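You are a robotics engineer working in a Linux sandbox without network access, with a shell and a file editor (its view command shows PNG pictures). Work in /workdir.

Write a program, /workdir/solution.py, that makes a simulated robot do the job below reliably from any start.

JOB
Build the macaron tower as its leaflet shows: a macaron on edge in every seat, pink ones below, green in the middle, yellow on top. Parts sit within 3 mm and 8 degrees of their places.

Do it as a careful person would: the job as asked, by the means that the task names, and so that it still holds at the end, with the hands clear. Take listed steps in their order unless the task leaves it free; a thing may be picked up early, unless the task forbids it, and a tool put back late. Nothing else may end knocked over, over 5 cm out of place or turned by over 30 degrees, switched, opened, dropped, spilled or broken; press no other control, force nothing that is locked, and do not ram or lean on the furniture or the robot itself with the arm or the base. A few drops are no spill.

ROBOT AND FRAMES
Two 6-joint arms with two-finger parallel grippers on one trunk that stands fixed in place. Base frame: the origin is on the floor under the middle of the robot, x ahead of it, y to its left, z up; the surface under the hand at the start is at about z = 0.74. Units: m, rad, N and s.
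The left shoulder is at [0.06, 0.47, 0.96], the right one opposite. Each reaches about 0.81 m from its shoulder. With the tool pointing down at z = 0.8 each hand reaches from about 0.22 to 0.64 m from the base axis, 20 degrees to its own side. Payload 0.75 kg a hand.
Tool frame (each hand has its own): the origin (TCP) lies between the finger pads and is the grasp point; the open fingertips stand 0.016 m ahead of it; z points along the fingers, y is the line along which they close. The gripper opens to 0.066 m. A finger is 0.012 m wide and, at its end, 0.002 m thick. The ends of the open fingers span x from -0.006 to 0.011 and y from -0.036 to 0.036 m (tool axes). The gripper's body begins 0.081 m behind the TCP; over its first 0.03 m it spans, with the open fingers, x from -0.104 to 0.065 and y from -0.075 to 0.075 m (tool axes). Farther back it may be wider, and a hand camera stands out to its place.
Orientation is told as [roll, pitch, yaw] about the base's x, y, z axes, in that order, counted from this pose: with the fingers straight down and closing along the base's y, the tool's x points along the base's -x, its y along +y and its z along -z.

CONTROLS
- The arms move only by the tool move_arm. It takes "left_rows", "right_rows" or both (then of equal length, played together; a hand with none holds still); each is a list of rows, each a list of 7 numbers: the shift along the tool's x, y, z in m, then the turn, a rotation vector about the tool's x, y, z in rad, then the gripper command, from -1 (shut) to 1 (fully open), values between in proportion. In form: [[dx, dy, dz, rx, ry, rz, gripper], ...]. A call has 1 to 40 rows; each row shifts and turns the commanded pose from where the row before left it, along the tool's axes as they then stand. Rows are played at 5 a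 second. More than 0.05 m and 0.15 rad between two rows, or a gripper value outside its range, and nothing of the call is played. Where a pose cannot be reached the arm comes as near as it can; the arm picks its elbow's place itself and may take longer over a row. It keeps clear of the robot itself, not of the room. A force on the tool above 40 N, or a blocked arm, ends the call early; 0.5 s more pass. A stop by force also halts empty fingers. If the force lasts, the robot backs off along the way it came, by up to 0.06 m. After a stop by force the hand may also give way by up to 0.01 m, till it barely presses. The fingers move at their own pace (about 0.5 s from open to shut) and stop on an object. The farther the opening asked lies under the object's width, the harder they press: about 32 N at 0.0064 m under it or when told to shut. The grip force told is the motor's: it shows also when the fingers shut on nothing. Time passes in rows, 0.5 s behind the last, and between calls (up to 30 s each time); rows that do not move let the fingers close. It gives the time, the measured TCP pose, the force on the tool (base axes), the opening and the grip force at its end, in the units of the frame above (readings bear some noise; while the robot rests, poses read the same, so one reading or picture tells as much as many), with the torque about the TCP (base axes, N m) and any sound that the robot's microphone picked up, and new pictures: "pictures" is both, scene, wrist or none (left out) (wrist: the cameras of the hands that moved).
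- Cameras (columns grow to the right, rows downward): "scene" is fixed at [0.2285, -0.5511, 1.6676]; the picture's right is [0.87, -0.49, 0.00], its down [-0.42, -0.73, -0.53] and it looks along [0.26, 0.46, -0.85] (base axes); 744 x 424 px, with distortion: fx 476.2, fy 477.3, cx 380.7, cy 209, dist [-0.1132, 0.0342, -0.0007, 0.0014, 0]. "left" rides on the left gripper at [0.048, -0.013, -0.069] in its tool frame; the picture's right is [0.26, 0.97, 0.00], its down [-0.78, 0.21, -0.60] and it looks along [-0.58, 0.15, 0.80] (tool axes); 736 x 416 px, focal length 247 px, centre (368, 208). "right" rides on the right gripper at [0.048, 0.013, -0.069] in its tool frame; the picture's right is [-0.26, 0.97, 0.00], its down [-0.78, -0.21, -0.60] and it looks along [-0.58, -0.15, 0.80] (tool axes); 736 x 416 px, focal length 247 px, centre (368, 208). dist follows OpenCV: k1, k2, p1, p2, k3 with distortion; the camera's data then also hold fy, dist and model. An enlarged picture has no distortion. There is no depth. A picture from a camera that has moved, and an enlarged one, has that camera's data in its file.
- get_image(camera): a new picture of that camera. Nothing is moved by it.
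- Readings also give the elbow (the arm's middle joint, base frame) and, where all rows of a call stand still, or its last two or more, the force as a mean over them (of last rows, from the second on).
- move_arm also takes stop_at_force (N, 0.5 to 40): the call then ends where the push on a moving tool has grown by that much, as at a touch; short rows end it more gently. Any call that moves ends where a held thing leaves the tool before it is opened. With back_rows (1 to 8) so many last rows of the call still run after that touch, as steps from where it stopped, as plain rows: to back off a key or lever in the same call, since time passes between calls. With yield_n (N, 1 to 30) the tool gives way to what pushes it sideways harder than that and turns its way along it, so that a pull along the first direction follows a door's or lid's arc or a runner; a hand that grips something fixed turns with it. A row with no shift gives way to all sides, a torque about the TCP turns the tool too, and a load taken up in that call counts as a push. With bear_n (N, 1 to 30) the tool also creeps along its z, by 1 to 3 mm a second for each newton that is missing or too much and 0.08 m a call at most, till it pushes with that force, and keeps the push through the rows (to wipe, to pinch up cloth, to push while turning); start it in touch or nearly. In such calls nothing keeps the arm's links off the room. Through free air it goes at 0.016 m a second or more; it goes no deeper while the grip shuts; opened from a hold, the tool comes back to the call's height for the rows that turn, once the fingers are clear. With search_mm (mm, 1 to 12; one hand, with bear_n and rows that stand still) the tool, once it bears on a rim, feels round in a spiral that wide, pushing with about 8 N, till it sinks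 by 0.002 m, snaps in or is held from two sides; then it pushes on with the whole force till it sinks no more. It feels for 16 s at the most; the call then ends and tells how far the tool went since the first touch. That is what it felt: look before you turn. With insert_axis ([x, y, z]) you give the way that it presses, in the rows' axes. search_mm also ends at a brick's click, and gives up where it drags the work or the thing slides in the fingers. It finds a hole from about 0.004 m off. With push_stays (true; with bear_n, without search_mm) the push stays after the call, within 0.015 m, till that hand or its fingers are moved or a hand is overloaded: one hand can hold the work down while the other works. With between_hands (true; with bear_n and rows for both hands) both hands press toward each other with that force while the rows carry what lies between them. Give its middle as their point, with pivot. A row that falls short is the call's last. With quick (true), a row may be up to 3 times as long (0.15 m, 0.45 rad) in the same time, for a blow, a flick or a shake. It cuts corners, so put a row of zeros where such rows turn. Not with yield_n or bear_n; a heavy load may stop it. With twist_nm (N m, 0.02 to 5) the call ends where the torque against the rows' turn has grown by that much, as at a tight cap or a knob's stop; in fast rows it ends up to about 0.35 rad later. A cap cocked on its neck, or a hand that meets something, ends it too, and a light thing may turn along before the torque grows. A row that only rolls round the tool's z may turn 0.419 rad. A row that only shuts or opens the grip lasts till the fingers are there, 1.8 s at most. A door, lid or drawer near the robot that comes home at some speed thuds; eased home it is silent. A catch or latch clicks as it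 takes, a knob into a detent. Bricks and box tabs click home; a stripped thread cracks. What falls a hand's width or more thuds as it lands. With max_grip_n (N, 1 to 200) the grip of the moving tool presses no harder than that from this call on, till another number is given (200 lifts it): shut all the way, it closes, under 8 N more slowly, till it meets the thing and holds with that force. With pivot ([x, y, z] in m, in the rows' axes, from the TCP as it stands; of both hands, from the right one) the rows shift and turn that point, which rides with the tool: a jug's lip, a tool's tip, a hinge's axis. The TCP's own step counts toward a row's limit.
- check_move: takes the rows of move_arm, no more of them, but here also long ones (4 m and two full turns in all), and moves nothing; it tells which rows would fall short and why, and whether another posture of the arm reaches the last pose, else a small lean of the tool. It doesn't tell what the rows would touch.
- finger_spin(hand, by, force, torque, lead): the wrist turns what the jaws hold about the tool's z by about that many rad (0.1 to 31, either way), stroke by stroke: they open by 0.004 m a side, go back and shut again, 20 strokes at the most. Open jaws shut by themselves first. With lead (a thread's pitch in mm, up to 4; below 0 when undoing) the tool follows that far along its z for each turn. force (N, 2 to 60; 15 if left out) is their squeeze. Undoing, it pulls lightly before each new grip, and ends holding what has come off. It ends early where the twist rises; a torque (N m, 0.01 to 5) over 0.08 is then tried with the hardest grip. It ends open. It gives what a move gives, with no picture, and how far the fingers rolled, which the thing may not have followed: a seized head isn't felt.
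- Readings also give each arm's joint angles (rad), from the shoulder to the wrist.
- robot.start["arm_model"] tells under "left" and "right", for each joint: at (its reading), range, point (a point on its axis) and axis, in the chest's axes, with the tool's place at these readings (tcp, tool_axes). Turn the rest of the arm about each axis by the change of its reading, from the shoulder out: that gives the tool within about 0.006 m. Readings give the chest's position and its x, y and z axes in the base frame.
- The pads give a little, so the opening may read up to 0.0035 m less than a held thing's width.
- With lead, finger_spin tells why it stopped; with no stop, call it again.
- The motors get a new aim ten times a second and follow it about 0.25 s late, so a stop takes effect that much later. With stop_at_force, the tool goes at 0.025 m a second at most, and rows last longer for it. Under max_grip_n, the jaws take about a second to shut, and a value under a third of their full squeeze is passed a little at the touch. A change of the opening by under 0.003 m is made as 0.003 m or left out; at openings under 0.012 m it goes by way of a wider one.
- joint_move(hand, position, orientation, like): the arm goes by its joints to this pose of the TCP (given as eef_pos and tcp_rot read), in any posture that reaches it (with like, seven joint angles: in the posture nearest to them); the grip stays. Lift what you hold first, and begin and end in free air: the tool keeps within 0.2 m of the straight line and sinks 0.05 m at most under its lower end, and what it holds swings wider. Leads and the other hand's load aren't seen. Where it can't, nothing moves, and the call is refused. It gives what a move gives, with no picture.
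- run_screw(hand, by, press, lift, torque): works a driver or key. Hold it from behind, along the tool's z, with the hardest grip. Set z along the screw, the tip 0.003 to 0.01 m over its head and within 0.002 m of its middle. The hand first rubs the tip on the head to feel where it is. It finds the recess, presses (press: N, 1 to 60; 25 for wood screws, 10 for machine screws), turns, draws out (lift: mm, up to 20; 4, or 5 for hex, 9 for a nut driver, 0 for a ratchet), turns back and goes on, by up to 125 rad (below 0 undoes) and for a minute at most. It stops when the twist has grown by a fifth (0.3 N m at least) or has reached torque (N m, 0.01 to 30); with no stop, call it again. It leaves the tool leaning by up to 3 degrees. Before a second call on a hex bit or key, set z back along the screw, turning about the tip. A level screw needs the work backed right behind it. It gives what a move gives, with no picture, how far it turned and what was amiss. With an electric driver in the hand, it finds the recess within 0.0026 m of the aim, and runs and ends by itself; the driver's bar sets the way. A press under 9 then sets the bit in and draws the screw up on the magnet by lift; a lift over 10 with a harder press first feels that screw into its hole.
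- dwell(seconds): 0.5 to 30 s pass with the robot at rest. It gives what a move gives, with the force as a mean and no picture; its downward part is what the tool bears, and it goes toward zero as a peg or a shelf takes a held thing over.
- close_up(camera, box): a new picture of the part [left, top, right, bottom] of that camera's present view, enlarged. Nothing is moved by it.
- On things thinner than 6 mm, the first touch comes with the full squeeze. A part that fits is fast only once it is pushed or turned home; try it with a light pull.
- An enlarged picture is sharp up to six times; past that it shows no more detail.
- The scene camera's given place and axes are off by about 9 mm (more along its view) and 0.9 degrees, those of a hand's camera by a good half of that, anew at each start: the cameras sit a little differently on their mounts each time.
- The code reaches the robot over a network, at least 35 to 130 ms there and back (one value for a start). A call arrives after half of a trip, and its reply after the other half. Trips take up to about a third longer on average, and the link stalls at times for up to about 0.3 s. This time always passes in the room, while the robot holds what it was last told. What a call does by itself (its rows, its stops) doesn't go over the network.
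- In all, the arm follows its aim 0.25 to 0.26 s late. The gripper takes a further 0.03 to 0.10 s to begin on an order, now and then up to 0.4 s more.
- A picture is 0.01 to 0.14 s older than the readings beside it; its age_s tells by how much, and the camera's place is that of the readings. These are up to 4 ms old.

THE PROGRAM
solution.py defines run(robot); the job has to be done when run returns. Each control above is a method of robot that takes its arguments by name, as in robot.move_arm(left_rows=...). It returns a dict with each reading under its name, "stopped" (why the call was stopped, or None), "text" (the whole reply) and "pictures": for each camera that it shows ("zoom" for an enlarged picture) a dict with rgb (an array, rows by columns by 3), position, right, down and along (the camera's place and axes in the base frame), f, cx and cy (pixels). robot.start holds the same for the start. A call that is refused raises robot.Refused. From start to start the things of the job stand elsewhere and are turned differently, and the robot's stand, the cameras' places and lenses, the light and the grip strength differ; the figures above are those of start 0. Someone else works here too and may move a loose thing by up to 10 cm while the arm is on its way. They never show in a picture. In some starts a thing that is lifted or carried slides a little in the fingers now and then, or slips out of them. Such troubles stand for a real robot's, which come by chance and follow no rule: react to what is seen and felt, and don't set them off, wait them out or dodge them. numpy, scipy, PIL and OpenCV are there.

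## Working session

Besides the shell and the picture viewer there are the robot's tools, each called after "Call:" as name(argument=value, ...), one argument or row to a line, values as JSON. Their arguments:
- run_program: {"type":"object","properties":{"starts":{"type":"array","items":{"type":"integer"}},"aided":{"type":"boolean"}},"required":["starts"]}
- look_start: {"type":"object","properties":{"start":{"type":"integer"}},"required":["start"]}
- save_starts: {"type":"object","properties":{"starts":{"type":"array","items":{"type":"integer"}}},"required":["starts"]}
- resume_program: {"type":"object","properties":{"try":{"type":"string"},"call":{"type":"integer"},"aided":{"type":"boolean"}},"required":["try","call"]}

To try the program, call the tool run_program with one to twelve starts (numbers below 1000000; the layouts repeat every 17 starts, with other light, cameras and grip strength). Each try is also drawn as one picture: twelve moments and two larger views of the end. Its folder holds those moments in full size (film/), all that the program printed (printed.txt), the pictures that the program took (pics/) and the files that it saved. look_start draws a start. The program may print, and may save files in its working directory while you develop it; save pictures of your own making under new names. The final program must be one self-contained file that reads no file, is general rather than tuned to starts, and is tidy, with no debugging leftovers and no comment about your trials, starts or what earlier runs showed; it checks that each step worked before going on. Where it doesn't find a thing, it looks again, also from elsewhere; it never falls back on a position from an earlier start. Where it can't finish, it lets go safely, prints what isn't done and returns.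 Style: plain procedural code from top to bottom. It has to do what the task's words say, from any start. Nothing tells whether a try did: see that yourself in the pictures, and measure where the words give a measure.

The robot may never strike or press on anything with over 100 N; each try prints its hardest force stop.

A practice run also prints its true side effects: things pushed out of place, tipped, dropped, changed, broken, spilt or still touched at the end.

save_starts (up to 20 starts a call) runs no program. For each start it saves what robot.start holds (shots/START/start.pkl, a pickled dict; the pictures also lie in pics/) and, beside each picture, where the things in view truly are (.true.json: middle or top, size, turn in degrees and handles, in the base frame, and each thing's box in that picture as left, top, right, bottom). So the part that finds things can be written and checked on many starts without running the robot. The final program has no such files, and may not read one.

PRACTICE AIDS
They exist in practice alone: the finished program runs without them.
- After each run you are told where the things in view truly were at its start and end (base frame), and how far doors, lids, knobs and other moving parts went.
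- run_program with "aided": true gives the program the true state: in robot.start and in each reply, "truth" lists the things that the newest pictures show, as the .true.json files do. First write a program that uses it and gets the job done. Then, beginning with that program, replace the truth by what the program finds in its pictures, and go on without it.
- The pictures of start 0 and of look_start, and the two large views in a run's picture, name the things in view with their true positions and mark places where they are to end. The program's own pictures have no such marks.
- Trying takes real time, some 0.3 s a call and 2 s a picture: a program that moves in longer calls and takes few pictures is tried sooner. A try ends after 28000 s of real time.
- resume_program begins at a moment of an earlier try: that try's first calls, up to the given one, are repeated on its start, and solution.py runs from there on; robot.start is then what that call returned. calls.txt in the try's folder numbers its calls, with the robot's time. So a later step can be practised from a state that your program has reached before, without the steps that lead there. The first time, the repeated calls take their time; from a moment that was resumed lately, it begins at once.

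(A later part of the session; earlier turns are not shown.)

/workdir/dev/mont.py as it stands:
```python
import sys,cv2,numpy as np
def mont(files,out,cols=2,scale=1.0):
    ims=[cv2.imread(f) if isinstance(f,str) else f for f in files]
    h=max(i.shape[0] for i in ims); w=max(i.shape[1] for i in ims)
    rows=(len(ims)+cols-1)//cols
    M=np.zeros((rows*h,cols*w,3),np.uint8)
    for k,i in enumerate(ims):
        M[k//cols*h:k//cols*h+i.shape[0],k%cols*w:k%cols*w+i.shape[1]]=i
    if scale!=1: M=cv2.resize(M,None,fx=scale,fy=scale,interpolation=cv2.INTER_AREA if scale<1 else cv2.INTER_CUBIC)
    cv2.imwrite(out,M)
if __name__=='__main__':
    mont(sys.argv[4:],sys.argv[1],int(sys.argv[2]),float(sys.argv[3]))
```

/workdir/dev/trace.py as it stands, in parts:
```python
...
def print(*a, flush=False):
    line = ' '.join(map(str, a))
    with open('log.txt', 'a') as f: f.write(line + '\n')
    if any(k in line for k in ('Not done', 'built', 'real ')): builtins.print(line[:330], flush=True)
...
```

Call:
run_program(
  starts=[68,69,70,71,72,73,74,75,76,77,78,79],
)

```text
start 68: the program ran to its end; ended at 1272 s after 782 calls; force stops 0; side effects: none; picture: runs/044_start68/film.png
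truly, at the start (base frame, m): tower base middle [0.624, -0.096, 0.78], turned 93.0 degrees; middle tier middle [0.73, 0.193, 0.774], turned -57.0 degrees; top tier middle [0.683, -0.309, 0.779], turned -111.0 degrees; macaron middle [0.441, 0.192, 0.768], turned -152.0 degrees; macaron middle [0.491, 0.1, 0.768], turned -152.0 degrees; macaron middle [0.506, 0.168, 0.768], turned -152.0 degrees; macaron middle [0.522, 0.236, 0.768], turned -151.0 degrees; macaron middle [0.547, 0.19, 0.768], turned -151.0 degrees; macaron middle [0.443, -0.386, 0.768], turned -143.0 degrees; macaron middle [0.449, -0.317, 0.768], turned -143.0 degrees; macaron middle [0.511, -0.4, 0.768], turned -143.0 degrees; macaron middle [0.548, -0.373, 0.768], turned -143.0 degrees; macaron middle [0.466, 0.146, 0.768], turned -152.0 degrees; macaron middle [0.531, 0.122, 0.768], turned -152.0 degrees; macaron middle [0.571, 0.144, 0.768], turned -152.0 degrees; macaron middle [0.412, -0.344, 0.768], turned -143.0 degrees
truly, at the end (base frame, m): tower base middle [0.343, -0.036, 0.78], turned 103.0 degrees; middle tier middle [0.343, -0.036, 0.842], turned -17.0 degrees; top tier middle [0.343, -0.036, 0.903], turned -17.0 degrees; macaron middle [0.39, 0.027, 0.779], turned 63.0 degrees; macaron middle [0.339, 0.042, 0.779], turned 103.0 degrees; macaron middle [0.29, 0.021, 0.778], turned 133.0 degrees; macaron middle [0.266, -0.026, 0.778], turned 173.0 degrees; macaron middle [0.418, -0.019, 0.779], turned -6.0 degrees; macaron middle [0.32, -0.11, 0.778], turned -107.0 degrees; macaron middle [0.277, -0.077, 0.779], turned -62.0 degrees; macaron middle [0.373, -0.107, 0.778], turned -67.0 degrees; macaron middle [0.412, -0.071, 0.778], turned -27.0 degrees; macaron middle [0.331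, 0.016, 0.835], turned 68.0 degrees; macaron middle [0.382, 0.0, 0.834], turned -19.0 degrees; macaron middle [0.292, -0.021, 0.835], turned -126.0 degrees; macaron middle [0.355, -0.088, 0.835], turned -124.0 degrees
The tower is built.

start 69: the program ran to its end; ended at 1381 s after 837 calls; force stops 0; side effects: none; picture: runs/044_start69/film.png
truly, at the start (base frame, m): tower base middle [0.379, -0.075, 0.78], turned 71.0 degrees; middle tier middle [0.718, 0.164, 0.774], turned -72.0 degrees; top tier middle [0.673, -0.334, 0.779], turned -107.0 degrees; macaron middle [0.46, 0.226, 0.768], turned -166.0 degrees; macaron middle [0.484, 0.125, 0.768], turned -167.0 degrees; macaron middle [0.517, 0.186, 0.768], turned -166.0 degrees; macaron middle [0.549, 0.247, 0.768], turned -166.0 degrees; macaron middle [0.562, 0.197, 0.768], turned -166.0 degrees; macaron middle [0.465, -0.367, 0.768], turned -176.0 degrees; macaron middle [0.507, -0.312, 0.768], turned -176.0 degrees; macaron middle [0.514, -0.416, 0.768], turned -176.0 degrees; macaron middle [0.56, -0.413, 0.768], turned -176.0 degrees; macaron middle [0.472, 0.175, 0.768], turned -166.0 degrees; macaron middle [0.529, 0.135, 0.768], turned -166.0 degrees; macaron middle [0.574, 0.146, 0.768], turned -166.0 degrees; macaron middle [0.461, -0.315, 0.768], turned -176.0 degrees
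truly, at the end (base frame, m): tower base middle [0.339, -0.012, 0.78], turned 69.0 degrees; middle tier middle [0.34, -0.013, 0.842], turned -51.0 degrees; top tier middle [0.34, -0.012, 0.903], turned -51.0 degrees; macaron middle [0.38, 0.054, 0.778], turned 59.0 degrees; macaron middle [0.327, 0.064, 0.778], turned 99.0 degrees; macaron middle [0.281, 0.039, 0.779], turned -169.0 degrees; macaron middle [0.262, -0.011, 0.778], turned 179.0 degrees; macaron middle [0.413, 0.013, 0.778], turned 23.0 degrees; macaron middle [0.325, -0.088, 0.778], turned -103.0 degrees; macaron middle [0.279, -0.061, 0.778], turned -139.0 degrees; macaron middle [0.377, -0.08, 0.779], turned -9.0 degrees; macaron middle [0.412, -0.04, 0.779], turned -69.0 degrees; macaron middle [0.359, 0.037, 0.834], turned 69.0 degrees; macaron middle [0.306, 0.029, 0.834], turned -169.0 degrees; macaron middle [0.392, -0.005, 0.835], turned -58.0 degrees; macaron middle [0.287, -0.021, 0.834], turned -171.0 degrees
The tower is built.

start 70: the program ran to its end; ended at 1239 s after 787 calls; force stops 0; side effects: none; picture: runs/044_start70/film.png
truly, at the start (base frame, m): tower base middle [0.364, -0.013, 0.78], turned -103.0 degrees; middle tier middle [0.694, 0.295, 0.774], turned 144.0 degrees; top tier middle [0.637, -0.168, 0.779], turned -116.0 degrees; macaron middle [0.383, 0.292, 0.768], turned -178.0 degrees; macaron middle [0.386, 0.188, 0.768], turned -179.0 degrees; macaron middle [0.43, 0.242, 0.768], turned -178.0 degrees; macaron middle [0.475, 0.295, 0.768], turned -178.0 degrees; macaron middle [0.476, 0.243, 0.768], turned -178.0 degrees; macaron middle [0.413, -0.266, 0.768], turned 168.0 degrees; macaron middle [0.469, -0.225, 0.768], turned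 168.0 degrees; macaron middle [0.448, -0.327, 0.768], turned 168.0 degrees; macaron middle [0.493, -0.336, 0.768], turned 168.0 degrees; macaron middle [0.384, 0.24, 0.768], turned -178.0 degrees; macaron middle [0.432, 0.19, 0.768], turned -178.0 degrees; macaron middle [0.478, 0.191, 0.768], turned -178.0 degrees; macaron middle [0.424, -0.215, 0.768], turned 168.0 degrees
truly, at the end (base frame, m): tower base middle [0.364, -0.013, 0.78], turned -103.0 degrees; middle tier middle [0.365, -0.013, 0.842], turned 139.0 degrees; top tier middle [0.365, -0.014, 0.903], turned -101.0 degrees; macaron middle [0.317, 0.049, 0.778], turned 121.0 degrees; macaron middle [0.368, 0.065, 0.779], turned 63.0 degrees; macaron middle [0.417, 0.044, 0.778], turned 48.0 degrees; macaron middle [0.441, -0.003, 0.778], turned 7.0 degrees; macaron middle [0.289, 0.004, 0.778], turned 167.0 degrees; macaron middle [0.387, -0.087, 0.779], turned -82.0 degrees; macaron middle [0.334, -0.084, 0.778], turned -113.0 degrees; macaron middle [0.295, -0.048, 0.778], turned -153.0 degrees; macaron middle [0.375, 0.039, 0.835], turned 67.0 degrees; macaron middle [0.324, 0.022, 0.834], turned 139.0 degrees; macaron middle [0.415, 0.004, 0.835], turned -12.0 degrees; macaron middle [0.354, -0.066, 0.835], turned -117.0 degrees; macaron middle [0.314, -0.031, 0.834], turned -160.0 degrees
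The tower is built.

start 71: the program ran to its end; ended at 1317 s after 773 calls; force stops 0; side effects: none; picture: runs/044_start71/film.png
truly, at the start (base frame, m): tower base middle [0.512, -0.006, 0.78], turned -116.0 degrees; middle tier middle [0.744, 0.269, 0.774], turned -1.0 degrees; top tier middle [0.647, -0.24, 0.779], turned -102.0 degrees; macaron middle [0.422, 0.313, 0.768], turned 175.0 degrees; macaron middle [0.413, 0.21, 0.768], turned 175.0 degrees; macaron middle [0.463, 0.257, 0.768], turned 175.0 degrees; macaron middle [0.514, 0.305, 0.768], turned 175.0 degrees; macaron middle [0.509, 0.253, 0.768], turned 175.0 degrees; macaron middle [0.435, -0.268, 0.768], turned 170.0 degrees; macaron middle [0.49, -0.225, 0.768], turned 170.0 degrees; macaron middle [0.472, -0.327, 0.768], turned 170.0 degrees; macaron middle [0.517, -0.335, 0.768], turned 170.0 degrees; macaron middle [0.418, 0.262, 0.768], turned 175.0 degrees; macaron middle [0.459, 0.206, 0.768], turned 175.0 degrees; macaron middle [0.504, 0.201, 0.768], turned 175.0 degrees; macaron middle [0.445, -0.217, 0.768], turned 170.0 degrees
truly, at the end (base frame, m): tower base middle [0.348, 0.005, 0.78], turned -121.0 degrees; middle tier middle [0.348, 0.005, 0.842], turned -1.0 degrees; top tier middle [0.348, 0.006, 0.903], turned -1.0 degrees; macaron middle [0.323, 0.079, 0.779], turned 138.0 degrees; macaron middle [0.376, 0.077, 0.779], turned 77.0 degrees; macaron middle [0.282, 0.045, 0.778], turned 149.0 degrees; macaron middle [0.271, -0.007, 0.778], turned -177.0 degrees; macaron middle [0.416, 0.042, 0.778], turned 29.0 degrees; macaron middle [0.346, -0.073, 0.779], turned -91.0 degrees; macaron middle [0.297, -0.053, 0.779], turned -119.0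 degrees; macaron middle [0.396, -0.056, 0.778], turned -52.0 degrees; macaron middle [0.424, -0.01, 0.778], turned -12.0 degrees; macaron middle [0.322, 0.052, 0.834], turned 114.0 degrees; macaron middle [0.376, 0.051, 0.835], turned 29.0 degrees; macaron middle [0.295, 0.006, 0.835], turned -163.0 degrees; macaron middle [0.374, -0.042, 0.834], turned -57.0 degrees
The tower is built.

start 72: the program ran to its end; ended at 1246 s after 801 calls; force stops 0; side effects: none; picture: runs/044_start72/film.png
truly, at the start (base frame, m): tower base middle [0.535, 0.028, 0.78], turned 102.0 degrees; middle tier middle [0.739, 0.259, 0.774], turned 90.0 degrees; top tier middle [0.616, -0.228, 0.779], turned -131.0 degrees; macaron middle [0.384, 0.33, 0.768], turned 169.0 degrees; macaron middle [0.364, 0.228, 0.768], turned 169.0 degrees; macaron middle [0.419, 0.271, 0.768], turned 169.0 degrees; macaron middle [0.474, 0.313, 0.768], turned 169.0 degrees; macaron middle [0.464, 0.262, 0.768], turned 169.0 degrees; macaron middle [0.392, -0.273, 0.768], turned -170.0 degrees; macaron middle [0.428, -0.214, 0.768], turned -170.0 degrees; macaron middle [0.446, -0.316, 0.768], turned -170.0 degrees; macaron middle [0.491, -0.309, 0.768], turned -170.0 degrees; macaron middle [0.374, 0.279, 0.768], turned 169.0 degrees; macaron middle [0.41, 0.22, 0.768], turned 169.0 degrees; macaron middle [0.455, 0.211, 0.768], turned 169.0 degrees; macaron middle [0.383, -0.222, 0.768], turned -170.0 degrees
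truly, at the end (base frame, m): tower base middle [0.346, 0.003, 0.78], turned 109.0 degrees; middle tier middle [0.346, 0.003, 0.842], turned -11.0 degrees; top tier middle [0.347, 0.003, 0.903], turned -131.0 degrees; macaron middle [0.386, 0.069, 0.778], turned 59.0 degrees; macaron middle [0.334, 0.079, 0.778], turned 99.0 degrees; macaron middle [0.288, 0.054, 0.778], turned 141.0 degrees; macaron middle [0.269, 0.004, 0.779], turned -165.0 degrees; macaron middle [0.42, 0.028, 0.778], turned 19.0 degrees; macaron middle [0.331, -0.073, 0.778], turned -100.0 degrees; macaron middle [0.286, -0.046, 0.778], turned -141.0 degrees; macaron middle [0.384, -0.066, 0.779], turned -114.0 degrees; macaron middle [0.419, -0.025, 0.778], turned -21.0 degrees; macaron middle [0.329, 0.053, 0.834], turned 109.0 degrees; macaron middle [0.381, 0.044, 0.835], turned 5.0 degrees; macaron middle [0.294, 0.013, 0.835], turned -141.0 degrees; macaron middle [0.311, -0.038, 0.834], turned -125.0 degrees
The tower is built.

start 73: the program ran to its end; ended at 1258 s after 796 calls; force stops 0; side effects: none; picture: runs/044_start73/film.png
truly, at the start (base frame, m): tower base middle [0.422, 0.065, 0.78], turned 63.0 degrees; middle tier middle [0.758, 0.362, 0.774], turned -45.0 degrees; top tier middle [0.661, -0.202, 0.779], turned 88.0 degrees; macaron middle [0.493, 0.401, 0.768], turned 176.0 degrees; macaron middle [0.486, 0.297, 0.768], turned 176.0 degrees; macaron middle [0.535, 0.346, 0.768], turned 176.0 degrees; macaron middle [0.585, 0.395, 0.768], turned 176.0 degrees; macaron middle [0.581, 0.343, 0.768], turned 176.0 degrees; macaron middle [0.464, -0.233, 0.768], turned 175.0 degrees; macaron middle [0.514, -0.185, 0.768], turned 175.0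 degrees; macaron middle [0.505, -0.288, 0.768], turned 175.0 degrees; macaron middle [0.551, -0.292, 0.768], turned 175.0 degrees; macaron middle [0.489, 0.349, 0.768], turned 176.0 degrees; macaron middle [0.532, 0.294, 0.768], turned 176.0 degrees; macaron middle [0.578, 0.291, 0.768], turned 176.0 degrees; macaron middle [0.468, -0.181, 0.768], turned 175.0 degrees
truly, at the end (base frame, m): tower base middle [0.355, 0.015, 0.78], turned 60.0 degrees; middle tier middle [0.356, 0.015, 0.842], turned -61.0 degrees; top tier middle [0.356, 0.015, 0.903], turned 60.0 degrees; macaron middle [0.405, 0.074, 0.778], turned 50.0 degrees; macaron middle [0.355, 0.092, 0.779], turned 109.0 degrees; macaron middle [0.305, 0.074, 0.778], turned 138.0 degrees; macaron middle [0.279, 0.028, 0.778], turned 170.0 degrees; macaron middle [0.432, 0.029, 0.778], turned 14.0 degrees; macaron middle [0.329, -0.058, 0.779], turned -98.0 degrees; macaron middle [0.288, -0.024, 0.778], turned -145.0 degrees; macaron middle [0.382, -0.058, 0.779], turned -53.0 degrees; macaron middle [0.423, -0.023, 0.779], turned 6.0 degrees; macaron middle [0.383, 0.061, 0.834], turned 62.0 degrees; macaron middle [0.33, 0.061, 0.834], turned -1.0 degrees; macaron middle [0.328, -0.031, 0.835], turned -71.0 degrees; macaron middle [0.382, -0.032, 0.835], turned -2.0 degrees
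The tower is built.

start 74: the program ran to its end; ended at 1380 s after 924 calls; force stops 0; side effects: none; picture: runs/044_start74/film.png
truly, at the start (base frame, m): tower base middle [0.556, -0.035, 0.78], turned 112.0 degrees; middle tier middle [0.775, 0.236, 0.774], turned -98.0 degrees; top tier middle [0.684, -0.322, 0.779], turned 69.0 degrees; macaron middle [0.454, 0.29, 0.768], turned 180.0 degrees; macaron middle [0.454, 0.186, 0.768], turned 180.0 degrees; macaron middle [0.5, 0.238, 0.768], turned 180.0 degrees; macaron middle [0.546, 0.29, 0.768], turned 180.0 degrees; macaron middle [0.546, 0.238, 0.768], turned 180.0 degrees; macaron middle [0.407, -0.287, 0.768], turned 158.0 degrees; macaron middle [0.469, -0.256, 0.768], turned 158.0 degrees; macaron middle [0.43, -0.352, 0.768], turned 158.0 degrees; macaron middle [0.473, -0.369, 0.768], turned 158.0 degrees; macaron middle [0.454, 0.238, 0.768], turned 180.0 degrees; macaron middle [0.5, 0.186, 0.768], turned 180.0 degrees; macaron middle [0.546, 0.186, 0.768], turned 180.0 degrees; macaron middle [0.426, -0.239, 0.768], turned 158.0 degrees
truly, at the end (base frame, m): tower base middle [0.342, 0.003, 0.78], turned 115.0 degrees; middle tier middle [0.342, 0.003, 0.842], turned -126.0 degrees; top tier middle [0.341, 0.003, 0.903], turned 114.0 degrees; macaron middle [0.375, 0.073, 0.779], turned 44.0 degrees; macaron middle [0.322, 0.079, 0.779], turned 115.0 degrees; macaron middle [0.279, 0.048, 0.778], turned 145.0 degrees; macaron middle [0.265, -0.003, 0.778], turned 178.0 degrees; macaron middle [0.413, 0.036, 0.778], turned 25.0 degrees; macaron middle [0.335, -0.074, 0.779], turned -95.0 degrees; macaron middle [0.287, -0.052, 0.779], turned -135.0 degrees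; macaron middle [0.387, -0.061, 0.779], turned -65.0 degrees; macaron middle [0.417, -0.017, 0.779], turned -75.0 degrees; macaron middle [0.32, 0.052, 0.834], turned 114.0 degrees; macaron middle [0.373, 0.046, 0.835], turned 33.0 degrees; macaron middle [0.288, 0.009, 0.835], turned -136.0 degrees; macaron middle [0.31, -0.041, 0.835], turned -126.0 degrees
The tower is built.

start 75: the program ran to its end; ended at 1307 s after 836 calls; force stops 0; side effects: none; picture: runs/044_start75/film.png
truly, at the start (base frame, m): tower base middle [0.414, -0.11, 0.78], turned 168.0 degrees; middle tier middle [0.699, 0.169, 0.774], turned -66.0 degrees; top tier middle [0.68, -0.373, 0.779], turned 78.0 degrees; macaron middle [0.462, 0.228, 0.768], turned 179.0 degrees; macaron middle [0.46, 0.124, 0.768], turned 179.0 degrees; macaron middle [0.507, 0.175, 0.768], turned 179.0 degrees; macaron middle [0.554, 0.226, 0.768], turned 179.0 degrees; macaron middle [0.553, 0.174, 0.768], turned 179.0 degrees; macaron middle [0.397, -0.346, 0.768], turned -176.0 degrees; macaron middle [0.439, -0.29, 0.768], turned -176.0 degrees; macaron middle [0.447, -0.394, 0.768], turned -176.0 degrees; macaron middle [0.493, -0.391, 0.768], turned -176.0 degrees; macaron middle [0.461, 0.176, 0.768], turned 179.0 degrees; macaron middle [0.506, 0.123, 0.768], turned 179.0 degrees; macaron middle [0.552, 0.122, 0.768], turned 179.0 degrees; macaron middle [0.394, -0.294, 0.768], turned -176.0 degrees
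truly, at the end (base frame, m): tower base middle [0.336, -0.007, 0.78], turned 171.0 degrees; middle tier middle [0.336, -0.007, 0.842], turned -69.0 degrees; top tier middle [0.336, -0.006, 0.903], turned 171.0 degrees; macaron middle [0.296, 0.06, 0.778], turned 123.0 degrees; macaron middle [0.348, 0.07, 0.778], turned 77.0 degrees; macaron middle [0.395, 0.044, 0.778], turned 49.0 degrees; macaron middle [0.414, -0.005, 0.778], turned 7.0 degrees; macaron middle [0.263, 0.018, 0.779], turned 102.0 degrees; macaron middle [0.351, -0.083, 0.779], turned -79.0 degrees; macaron middle [0.397, -0.056, 0.779], turned -14.0 degrees; macaron middle [0.299, -0.075, 0.779], turned -132.0 degrees; macaron middle [0.264, -0.035, 0.778], turned -160.0 degrees; macaron middle [0.316, 0.043, 0.834], turned 111.0 degrees; macaron middle [0.369, 0.035, 0.835], turned 69.0 degrees; macaron middle [0.283, 0.001, 0.835], turned 117.0 degrees; macaron middle [0.302, -0.049, 0.835], turned -94.0 degrees
The tower is built.

start 76: the program ran to its end; ended at 1330 s after 813 calls; force stops 0; side effects: none; picture: runs/044_start76/film.png
truly, at the start (base frame, m): tower base middle [0.371, -0.058, 0.78], turned -94.0 degrees; middle tier middle [0.707, 0.233, 0.774], turned -84.0 degrees; top tier middle [0.613, -0.268, 0.779], turned -127.0 degrees; macaron middle [0.401, 0.29, 0.768], turned 162.0 degrees; macaron middle [0.369, 0.191, 0.768], turned 162.0 degrees; macaron middle [0.429, 0.226, 0.768], turned 162.0 degrees; macaron middle [0.489, 0.262, 0.768], turned 162.0 degrees; macaron middle [0.473, 0.212, 0.768], turned 162.0 degrees; macaron middle [0.36, -0.333, 0.768], turned -149.0 degrees; macaron middle [0.373, -0.264, 0.768], turned -149.0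 degrees; macaron middle [0.426, -0.354, 0.768], turned -149.0 degrees; macaron middle [0.466, -0.331, 0.768], turned -149.0 degrees; macaron middle [0.385, 0.24, 0.768], turned 162.0 degrees; macaron middle [0.413, 0.177, 0.768], turned 162.0 degrees; macaron middle [0.457, 0.163, 0.768], turned 162.0 degrees; macaron middle [0.334, -0.288, 0.768], turned -149.0 degrees
truly, at the end (base frame, m): tower base middle [0.349, -0.013, 0.78], turned -93.0 degrees; middle tier middle [0.349, -0.012, 0.842], turned 147.0 degrees; top tier middle [0.348, -0.012, 0.903], turned -93.0 degrees; macaron middle [0.392, 0.052, 0.779], turned 57.0 degrees; macaron middle [0.34, 0.064, 0.779], turned 78.0 degrees; macaron middle [0.293, 0.04, 0.779], turned 151.0 degrees; macaron middle [0.271, -0.008, 0.778], turned 177.0 degrees; macaron middle [0.423, 0.01, 0.778], turned -59.0 degrees; macaron middle [0.331, -0.088, 0.779], turned -114.0 degrees; macaron middle [0.287, -0.059, 0.778], turned -138.0 degrees; macaron middle [0.384, -0.083, 0.779], turned -75.0 degrees; macaron middle [0.42, -0.043, 0.779], turned -70.0 degrees; macaron middle [0.352, 0.041, 0.834], turned 87.0 degrees; macaron middle [0.304, 0.017, 0.834], turned 144.0 degrees; macaron middle [0.397, 0.012, 0.835], turned -17.0 degrees; macaron middle [0.301, -0.036, 0.835], turned -105.0 degrees
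The tower is built.

start 77: the program ran to its end; ended at 1230 s after 745 calls; force stops 0; side effects: none; picture: runs/044_start77/film.png
truly, at the start (base frame, m): tower base middle [0.606, 0.098, 0.78], turned 168.0 degrees; middle tier middle [0.758, 0.41, 0.774], turned -95.0 degrees; top tier middle [0.663, -0.217, 0.779], turned -7.0 degrees; macaron middle [0.483, 0.384, 0.768], turned -178.0 degrees; macaron middle [0.486, 0.28, 0.768], turned -178.0 degrees; macaron middle [0.53, 0.334, 0.768], turned -178.0 degrees; macaron middle [0.575, 0.387, 0.768], turned -178.0 degrees; macaron middle [0.576, 0.335, 0.768], turned -178.0 degrees; macaron middle [0.38, -0.138, 0.768], turned 176.0 degrees; macaron middle [0.43, -0.09, 0.768], turned 176.0 degrees; macaron middle [0.422, -0.194, 0.768], turned 176.0 degrees; macaron middle [0.468, -0.197, 0.768], turned 176.0 degrees; macaron middle [0.484, 0.332, 0.768], turned -178.0 degrees; macaron middle [0.532, 0.282, 0.768], turned -178.0 degrees; macaron middle [0.578, 0.283, 0.768], turned -178.0 degrees; macaron middle [0.384, -0.086, 0.768], turned 176.0 degrees
truly, at the end (base frame, m): tower base middle [0.35, 0.072, 0.78], turned 178.0 degrees; middle tier middle [0.35, 0.073, 0.842], turned -63.0 degrees; top tier middle [0.349, 0.073, 0.903], turned 57.0 degrees; macaron middle [0.302, 0.134, 0.778], turned 128.0 degrees; macaron middle [0.353, 0.15, 0.778], turned 88.0 degrees; macaron middle [0.402, 0.13, 0.778], turned 39.0 degrees; macaron middle [0.274, 0.089, 0.778], turned 175.0 degrees; macaron middle [0.32, 0.001, 0.779], turned -67.0 degrees; macaron middle [0.281, 0.036, 0.778], turned 146.0 degrees; macaron middle [0.325, 0.121, 0.834], turned 117.0 degrees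; macaron middle [0.379, 0.118, 0.834], turned 57.0 degrees; macaron middle [0.297, 0.075, 0.835], turned 121.0 degrees; macaron middle [0.321, 0.028, 0.835], turned -145.0 degrees; macaron middle [0.351, 0.105, 0.89], turned 89.0 degrees; macaron middle [0.376, 0.056, 0.89], turned 29.0 degrees; macaron middle [0.321, 0.059, 0.891], turned 152.0 degrees
The tower is built.

start 78: the program ran to its end; ended at 1269 s after 798 calls; force stops 0; side effects: none; picture: runs/044_start78/film.png
truly, at the start (base frame, m): tower base middle [0.477, 0.12, 0.78], turned 102.0 degrees; middle tier middle [0.794, 0.4, 0.774], turned 94.0 degrees; top tier middle [0.653, -0.143, 0.779], turned -88.0 degrees; macaron middle [0.399, 0.398, 0.768], turned -159.0 degrees; macaron middle [0.436, 0.301, 0.768], turned -159.0 degrees; macaron middle [0.46, 0.366, 0.768], turned -159.0 degrees; macaron middle [0.484, 0.431, 0.768], turned -159.0 degrees; macaron middle [0.503, 0.383, 0.768], turned -159.0 degrees; macaron middle [0.415, -0.164, 0.768], turned -171.0 degrees; macaron middle [0.453, -0.106, 0.768], turned -171.0 degrees; macaron middle [0.468, -0.209, 0.768], turned -171.0 degrees; macaron middle [0.514, -0.202, 0.768], turned -172.0 degrees; macaron middle [0.418, 0.349, 0.768], turned -159.0 degrees; macaron middle [0.479, 0.317, 0.768], turned -159.0 degrees; macaron middle [0.522, 0.334, 0.768], turned -159.0 degrees; macaron middle [0.407, -0.113, 0.768], turned -171.0 degrees
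truly, at the end (base frame, m): tower base middle [0.346, 0.048, 0.78], turned 100.0 degrees; middle tier middle [0.346, 0.048, 0.842], turned -20.0 degrees; top tier middle [0.346, 0.047, 0.903], turned -20.0 degrees; macaron middle [0.296, 0.108, 0.778], turned 122.0 degrees; macaron middle [0.346, 0.126, 0.779], turned 77.0 degrees; macaron middle [0.396, 0.108, 0.778], turned 53.0 degrees; macaron middle [0.269, 0.062, 0.778], turned 170.0 degrees; macaron middle [0.422, 0.061, 0.778], turned 11.0 degrees; macaron middle [0.372, -0.025, 0.779], turned -66.0 degrees; macaron middle [0.278, 0.009, 0.778], turned -145.0 degrees; macaron middle [0.336, 0.1, 0.834], turned 100.0 degrees; macaron middle [0.387, 0.082, 0.835], turned 24.0 degrees; macaron middle [0.295, 0.066, 0.835], turned 139.0 degrees; macaron middle [0.305, 0.013, 0.835], turned -171.0 degrees; macaron middle [0.326, 0.071, 0.89], turned 130.0 degrees; macaron middle [0.335, 0.018, 0.89], turned -111.0 degrees
The tower is built.

start 79: the program ran to its end; ended at 1216 s after 780 calls; force stops 0; side effects: none; picture: runs/044_start79/film.png
truly, at the start (base frame, m): tower base middle [0.505, 0.0, 0.78], turned 168.0 degrees; middle tier middle [0.746, 0.31, 0.774], turned -175.0 degrees; top tier middle [0.691, -0.218, 0.779], turned -93.0 degrees; macaron middle [0.455, 0.325, 0.768], turned -179.0 degrees; macaron middle [0.456, 0.221, 0.768], turned -179.0 degrees; macaron middle [0.502, 0.273, 0.768], turned -179.0 degrees; macaron middle [0.547, 0.326, 0.768], turned -179.0 degrees; macaron middle [0.548, 0.274, 0.768], turned -179.0 degrees; macaron middle [0.488, -0.264, 0.768], turned -175.0 degrees; macaron middle [0.529, -0.209, 0.768], turned -175.0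 degrees; macaron middle [0.539, -0.312, 0.768], turned -175.0 degrees; macaron middle [0.585, -0.308, 0.768], turned -175.0 degrees; macaron middle [0.456, 0.273, 0.768], turned -179.0 degrees; macaron middle [0.502, 0.221, 0.768], turned -179.0 degrees; macaron middle [0.548, 0.222, 0.768], turned -179.0 degrees; macaron middle [0.484, -0.213, 0.768], turned -175.0 degrees
truly, at the end (base frame, m): tower base middle [0.35, -0.011, 0.78], turned 163.0 degrees; middle tier middle [0.351, -0.011, 0.842], turned 165.0 degrees; top tier middle [0.35, -0.011, 0.903], turned -76.0 degrees; macaron middle [0.32, 0.06, 0.778], turned 113.0 degrees; macaron middle [0.373, 0.063, 0.779], turned 101.0 degrees; macaron middle [0.415, 0.031, 0.779], turned 21.0 degrees; macaron middle [0.427, -0.021, 0.778], turned -70.0 degrees; macaron middle [0.281, 0.023, 0.778], turned 150.0 degrees; macaron middle [0.355, -0.089, 0.778], turned -87.0 degrees; macaron middle [0.404, -0.068, 0.778], turned -47.0 degrees; macaron middle [0.304, -0.074, 0.778], turned -127.0 degrees; macaron middle [0.275, -0.029, 0.778], turned -167.0 degrees; macaron middle [0.337, 0.041, 0.835], turned 117.0 degrees; macaron middle [0.389, 0.027, 0.834], turned 45.0 degrees; macaron middle [0.299, 0.003, 0.835], turned 157.0 degrees; macaron middle [0.364, -0.063, 0.835], turned -88.0 degrees
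The tower is built.
```

```bash
cd /workdir; cat dev/ends.py; cd dev; python3 ends.py 044; cd ..; for s in $(seq 68 79); do echo "$s joint_move: $(grep -c joint_move runs/044_start$s/calls.txt)  calls: $(wc -l < runs/044_start$s/calls.txt)"; done; head -5 runs/044_start74/calls.txt | cut -c1-220; ls runs/044_start74 runs/044_start74/film
```

```text
"""Montage of each try's last hand picture, cut around the tower."""
import sys,glob,cv2,numpy as np
from mont import mont
ims=[]
for d in sorted(glob.glob(f'/workdir/runs/{sys.argv[1]}*')):
    f=sorted(glob.glob(d+'/pics/*.png'),key=lambda f:int(f.split('/')[-1].split('_')[0]))[-1]
    im=cv2.imread(f)[:330,150:590].copy(); cv2.putText(im,d.split('_')[-1],(5,22),0,0.7,(255,0,0),2); ims.append(im)
mont(ims,'/tmp/m.png',4,0.9)
68 joint_move: 3  calls: 782
69 joint_move: 2  calls: 837
70 joint_move: 3  calls: 787
71 joint_move: 2  calls: 773
72 joint_move: 2  calls: 801
73 joint_move: 3  calls: 796
74 joint_move: 2  calls: 924
75 joint_move: 2  calls: 836
76 joint_move: 2  calls: 813
77 joint_move: 2  calls: 745
78 joint_move: 2  calls: 798
79 joint_move: 2  calls: 780
1 0.1 s get_image
2 0.9 s get_image
3 2.4 s move_arm
4 3.1 s joint_move
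5 6.9 s move_arm
runs/044_start74:
calls.txt
film
film.png
pics
printed.txt
solution.py

runs/044_start74/film:
00_0s.png
01_30s.png
02_79s.png
03_121s.png
04_197s.png
05_320s.png
06_493s.png
07_644s.png
08_795s.png
09_928s.png
10_1150s.png
11_1380s.png
```

View /tmp/m.png

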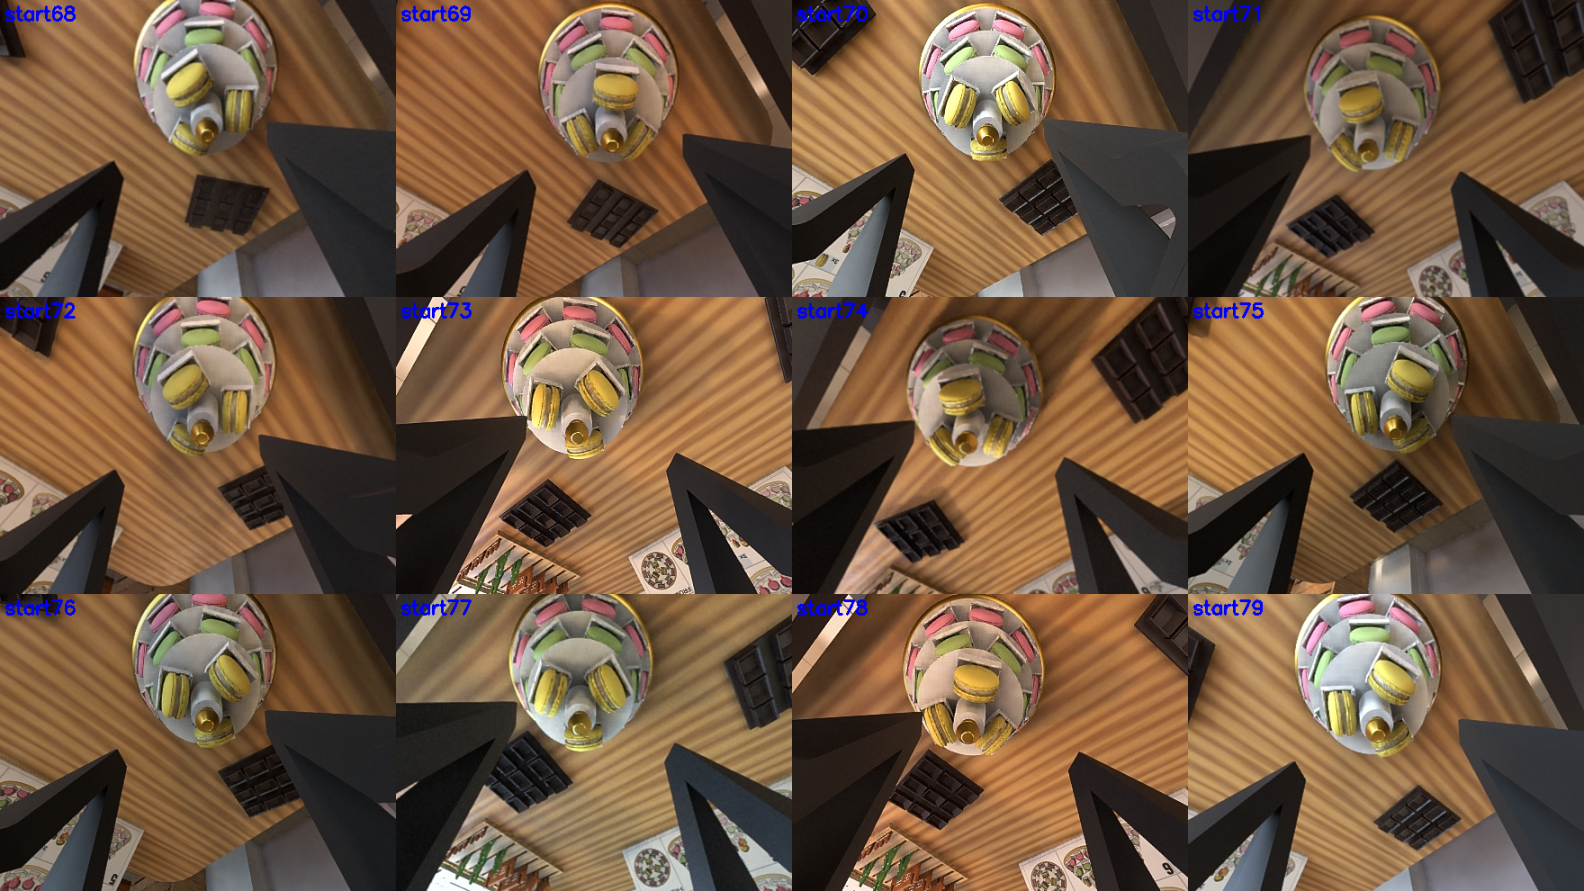

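```bash
cd /workdir; for s in 68 70 73; do echo "== $s"; n=$(grep -n joint_move runs/044_start$s/calls.txt | tail -1 | cut -d: -f1); sed -n "$((n-8)),$((n+8))p" runs/044_start$s/calls.txt | tr '\n' ';'; echo; done; python3 - <<'E'
import glob,re,collections
for s in range(68,80):
    d=f'/workdir/runs/044_start{s}'
    fs=sorted(glob.glob(d+'/pics/*.png'),key=lambda f:int(f.split('/')[-1].split('_')[0]))
    z=[int(f.split('/')[-1].split('_')[0]) for f in fs if 'zoom' in f]
    print(s,len(fs),'zooms',z)
E
```

```text
== 68
259 426.5 s get_image;260 428.1 s move_arm;261 429.3 s move_arm;262 431.3 s move_arm;263 432.5 s move_arm;264 433.6 s move_arm;265 435.0 s move_arm;266 437.4 s move_arm;267 438.1 s joint_move;268 440.3 s move_arm;269 442.3 s move_arm;270 442.4 s get_image;271 443.6 s close_up;272 449.4 s move_arm;273 449.5 s get_image;274 449.9 s close_up;275 465.0 s move_arm;
== 70
370 592.9 s move_arm;371 594.0 s move_arm;372 595.2 s move_arm;373 598.6 s move_arm;374 599.7 s move_arm;375 599.8 s close_up;376 607.3 s move_arm;377 608.3 s move_arm;378 609.1 s joint_move;379 612.1 s move_arm;380 614.9 s move_arm;381 616.4 s move_arm;382 616.5 s get_image;383 619.8 s close_up;384 623.2 s move_arm;385 623.3 s get_image;386 625.3 s close_up;
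== 73
484 752.2 s get_image;485 753.7 s move_arm;486 754.9 s move_arm;487 757.1 s move_arm;488 758.3 s move_arm;489 759.5 s move_arm;490 762.5 s move_arm;491 763.7 s move_arm;492 764.5 s joint_move;493 766.9 s move_arm;494 768.5 s move_arm;495 768.6 s get_image;496 768.9 s close_up;497 774.4 s move_arm;498 774.5 s get_image;499 774.9 s close_up;500 782.7 s move_arm;
68 192 zooms [12, 15, 18, 20, 23, 309, 312, 317, 320, 326, 432, 435, 452, 454, 462, 469, 471, 477, 692, 720, 722, 729, 734, 736, 743]
69 197 zooms [12, 14, 15, 20, 22, 23, 28, 33, 36, 37, 38, 44, 49, 52, 54, 459, 462, 483, 485, 492, 501, 503, 510, 736, 754, 756, 763, 773, 775, 781]
70 197 zooms [12, 15, 17, 18, 20, 21, 22, 28, 29, 30, 36, 41, 44, 384, 387, 397, 400, 419, 427, 431, 451, 454, 461, 468, 470, 476, 683, 706, 708, 715, 724, 726, 733]
71 185 zooms [12, 15, 18, 20, 23, 390, 393, 422, 424, 431, 440, 442, 449, 669, 680, 703, 705, 712, 721, 723, 729]
72 186 zooms [12, 15, 18, 20, 23, 423, 426, 447, 449, 456, 466, 468, 474, 707, 729, 732, 739, 744, 746, 752]
73 189 zooms [12, 15, 18, 20, 23, 396, 399, 428, 431, 438, 447, 449, 455, 544, 547, 551, 554, 560, 693, 715, 718, 725, 734, 736, 742]
74 205 zooms [12, 15, 18, 20, 23, 443, 447, 479, 482, 500, 502, 509, 516, 526, 528, 535, 542, 551, 553, 560, 813, 835, 838, 845, 854, 856, 862]
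75 200 zooms [12, 14, 15, 20, 22, 23, 28, 33, 36, 37, 38, 44, 49, 52, 54, 433, 436, 464, 467, 470, 479, 481, 487, 730, 752, 755, 762, 771, 773, 779]
76 195 zooms [12, 14, 15, 20, 22, 23, 28, 33, 36, 37, 38, 44, 49, 52, 430, 433, 452, 454, 462, 471, 473, 480, 485, 487, 494, 714, 734, 736, 742, 751, 753, 759]
77 178 zooms [12, 15, 18, 20, 23, 383, 386, 403, 406, 413, 422, 424, 430, 635, 654, 656, 663, 668, 677, 679, 685]
78 191 zooms [12, 15, 18, 20, 23, 406, 409, 434, 437, 458, 460, 468, 477, 479, 485, 702, 723, 725, 730, 740, 742, 748]
79 180 zooms [12, 15, 18, 20, 23, 397, 400, 417, 419, 427, 436, 438, 444, 668, 697, 700, 707, 716, 718, 724]
```

View /workdir/runs/044_start74/film.png

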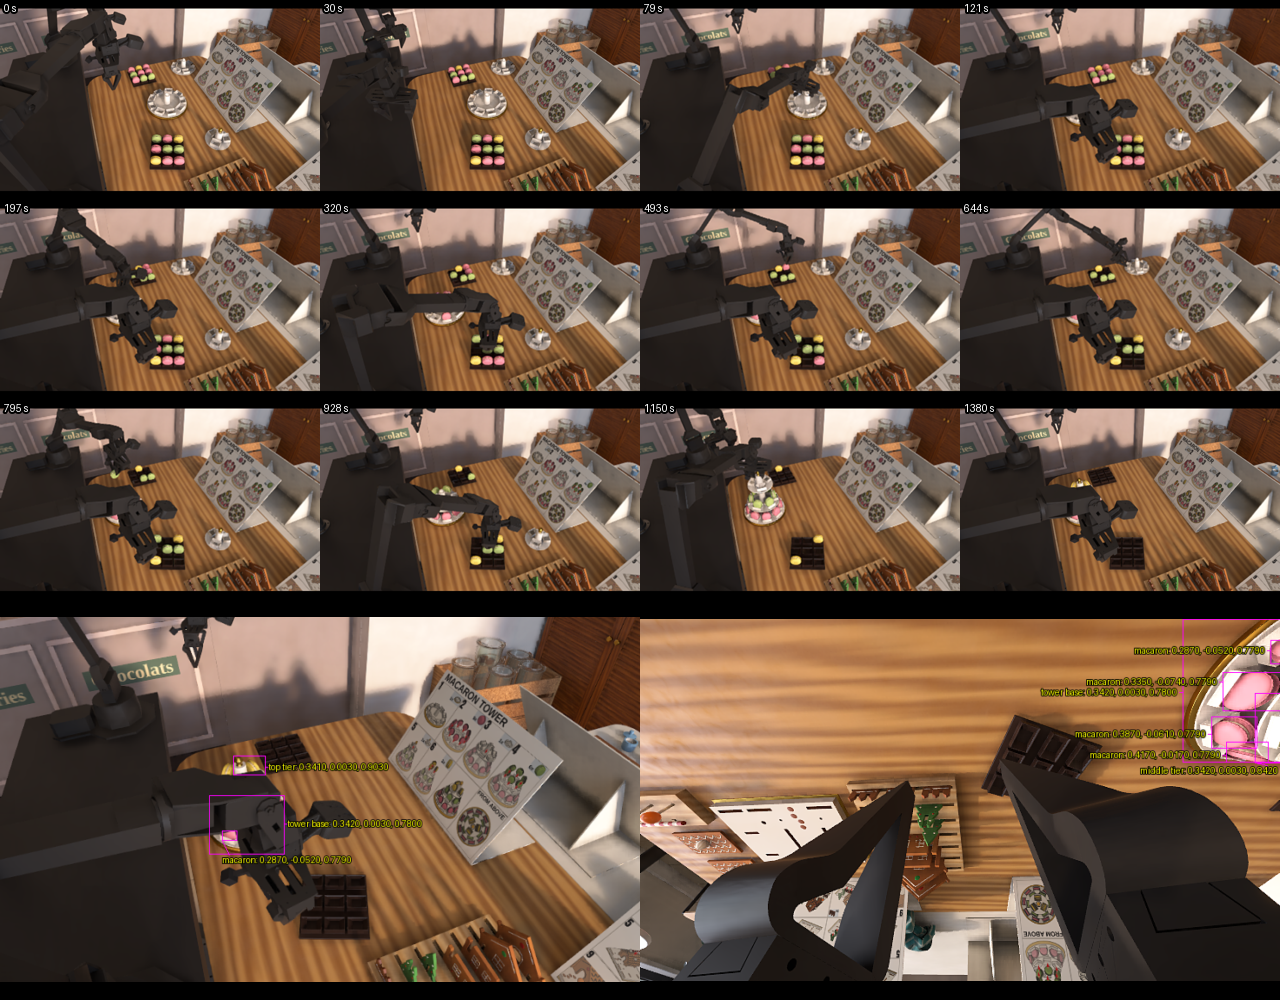

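```bash
cd /workdir; python3 - <<'E'
import glob,sys,cv2
sys.path.insert(0,'dev')
from mont import mont
ims=[]
for s,(a,b) in {68:(296,330),70:(372,402),73:(530,562)}.items():
    d=f'/workdir/runs/044_start{s}'
    fs=sorted(glob.glob(d+'/pics/*.png'),key=lambda f:int(f.split('/')[-1].split('_')[0]))
    n=lambda f:int(f.split('/')[-1].split('_')[0])
    sel=[f for f in fs if a<=n(f)<=b]
    print(s,[f.split('/')[-1] for f in sel])
    z=[i for i,f in enumerate(sel) if 'zoom' in f][0]
    for f in sel[max(0,z-2):z+2]:
        im=cv2.resize(cv2.imread(f),(736,416)); cv2.putText(im,f'{s} {f.split("/")[-1]}',(5,26),0,0.9,(255,0,0),2); ims.append(im)
mont(ims,'/tmp/m.png',4,0.55)
E
```

```text
68 ['296_right.png', '308_right.png', '309_zoom.png', '311_right.png', '312_zoom.png', '316_right.png', '317_zoom.png', '319_right.png', '320_zoom.png', '325_right.png', '326_zoom.png']
70 ['375_right.png', '379_right.png', '383_left.png', '384_zoom.png', '386_left.png', '387_zoom.png', '391_left.png', '393_left.png', '396_left.png', '397_zoom.png', '399_left.png', '400_zoom.png']
73 ['531_left.png', '543_left.png', '544_zoom.png', '546_left.png', '547_zoom.png', '550_left.png', '551_zoom.png', '553_left.png', '554_zoom.png', '559_left.png', '560_zoom.png']
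```

View /tmp/m.png

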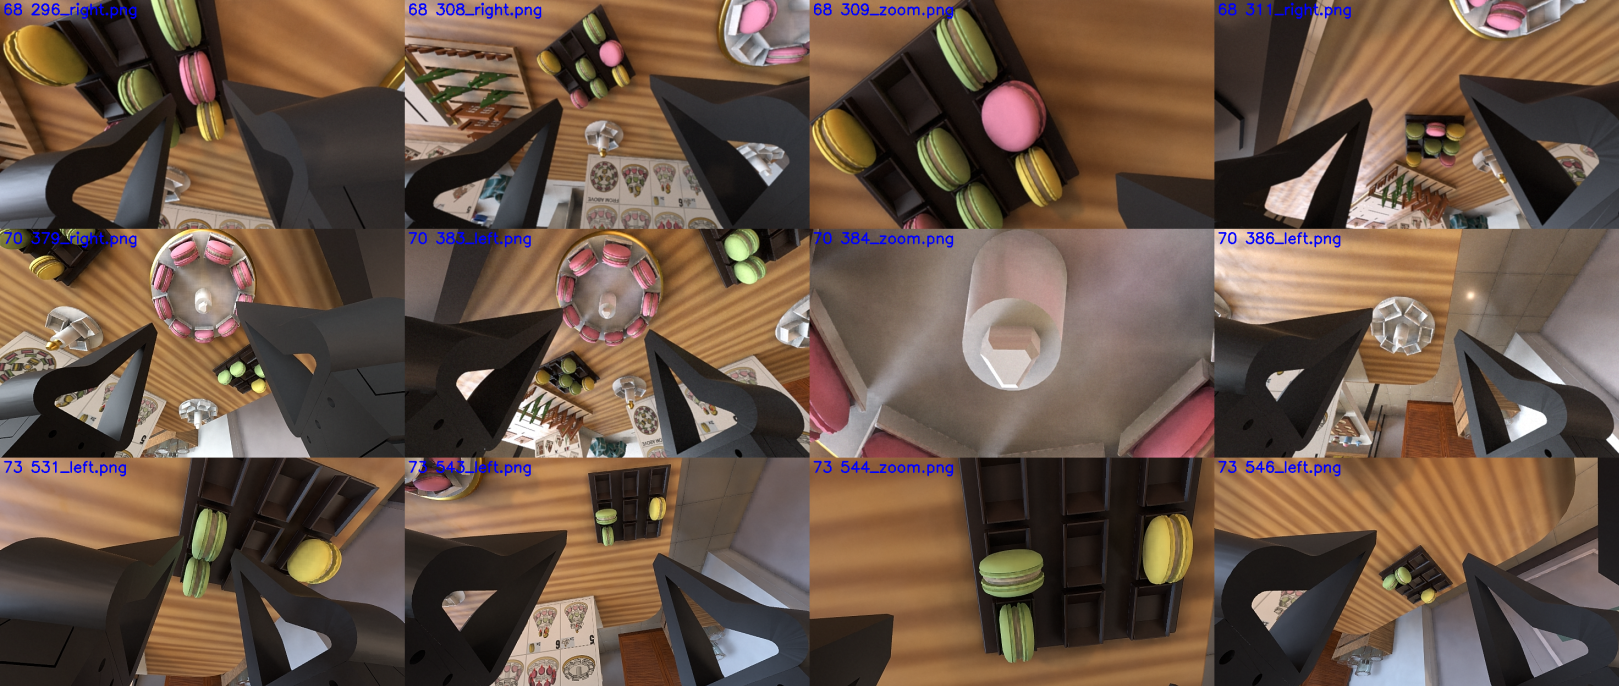

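```bash
cd /workdir; python3 - <<'E'
import glob,sys,cv2
sys.path.insert(0,'dev')
from mont import mont
ims=[]
for s,(a,b) in {70:(386,455)}.items():
    d=f'/workdir/runs/044_start{s}'
    fs=sorted(glob.glob(d+'/pics/*.png'),key=lambda f:int(f.split('/')[-1].split('_')[0]))
    n=lambda f:int(f.split('/')[-1].split('_')[0])
    sel=[f for f in fs if a<=n(f)<=b]
    for f in sel:
        im=cv2.resize(cv2.imread(f),(736,416)); cv2.putText(im,f'{s} {f.split("/")[-1]}',(5,26),0,0.9,(255,0,0),2); ims.append(im)
print(len(ims))
mont(ims,'/tmp/m.png',5,0.45)
E
sed -n 345,420p runs/044_start70/calls.txt | tr '\n' ';'
```

```text
21
345 553.0 s close_up;346 554.3 s move_arm;347 557.3 s move_arm;348 557.4 s get_image;349 559.6 s move_arm;350 559.7 s get_image;351 566.5 s move_arm;352 567.8 s move_arm;353 567.9 s get_image;354 571.0 s close_up;355 574.5 s move_arm;356 574.5 s get_image;357 576.8 s close_up;358 578.3 s move_arm;359 580.9 s move_arm;360 581.0 s get_image;361 583.3 s move_arm;362 583.3 s get_image;363 584.9 s move_arm;364 586.0 s move_arm;365 587.0 s move_arm;366 588.0 s move_arm;367 588.0 s get_image;368 589.7 s move_arm;369 590.9 s move_arm;370 592.9 s move_arm;371 594.0 s move_arm;372 595.2 s move_arm;373 598.6 s move_arm;374 599.7 s move_arm;375 599.8 s close_up;376 607.3 s move_arm;377 608.3 s move_arm;378 609.1 s joint_move;379 612.1 s move_arm;380 614.9 s move_arm;381 616.4 s move_arm;382 616.5 s get_image;383 619.8 s close_up;384 623.2 s move_arm;385 623.3 s get_image;386 625.3 s close_up;387 626.6 s move_arm;388 629.2 s move_arm;389 629.2 s get_image;390 631.5 s move_arm;391 631.6 s get_image;392 633.0 s move_arm;393 634.0 s move_arm;394 635.0 s move_arm;395 635.9 s move_arm;396 636.9 s move_arm;397 637.9 s move_arm;398 637.9 s get_image;399 639.8 s move_arm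;400 641.0 s move_arm;401 642.9 s move_arm;402 644.1 s move_arm;403 645.3 s move_arm;404 648.6 s move_arm;405 649.8 s move_arm;406 649.9 s close_up;407 657.9 s move_arm;408 658.0 s close_up;409 660.7 s move_arm;410 661.8 s move_arm;411 662.8 s move_arm;412 663.7 s move_arm;413 664.7 s move_arm;414 665.6 s move_arm;415 665.7 s close_up;416 668.1 s move_arm;417 669.1 s move_arm;418 670.1 s move_arm;419 671.0 s move_arm;420 672.0 s move_arm;
```

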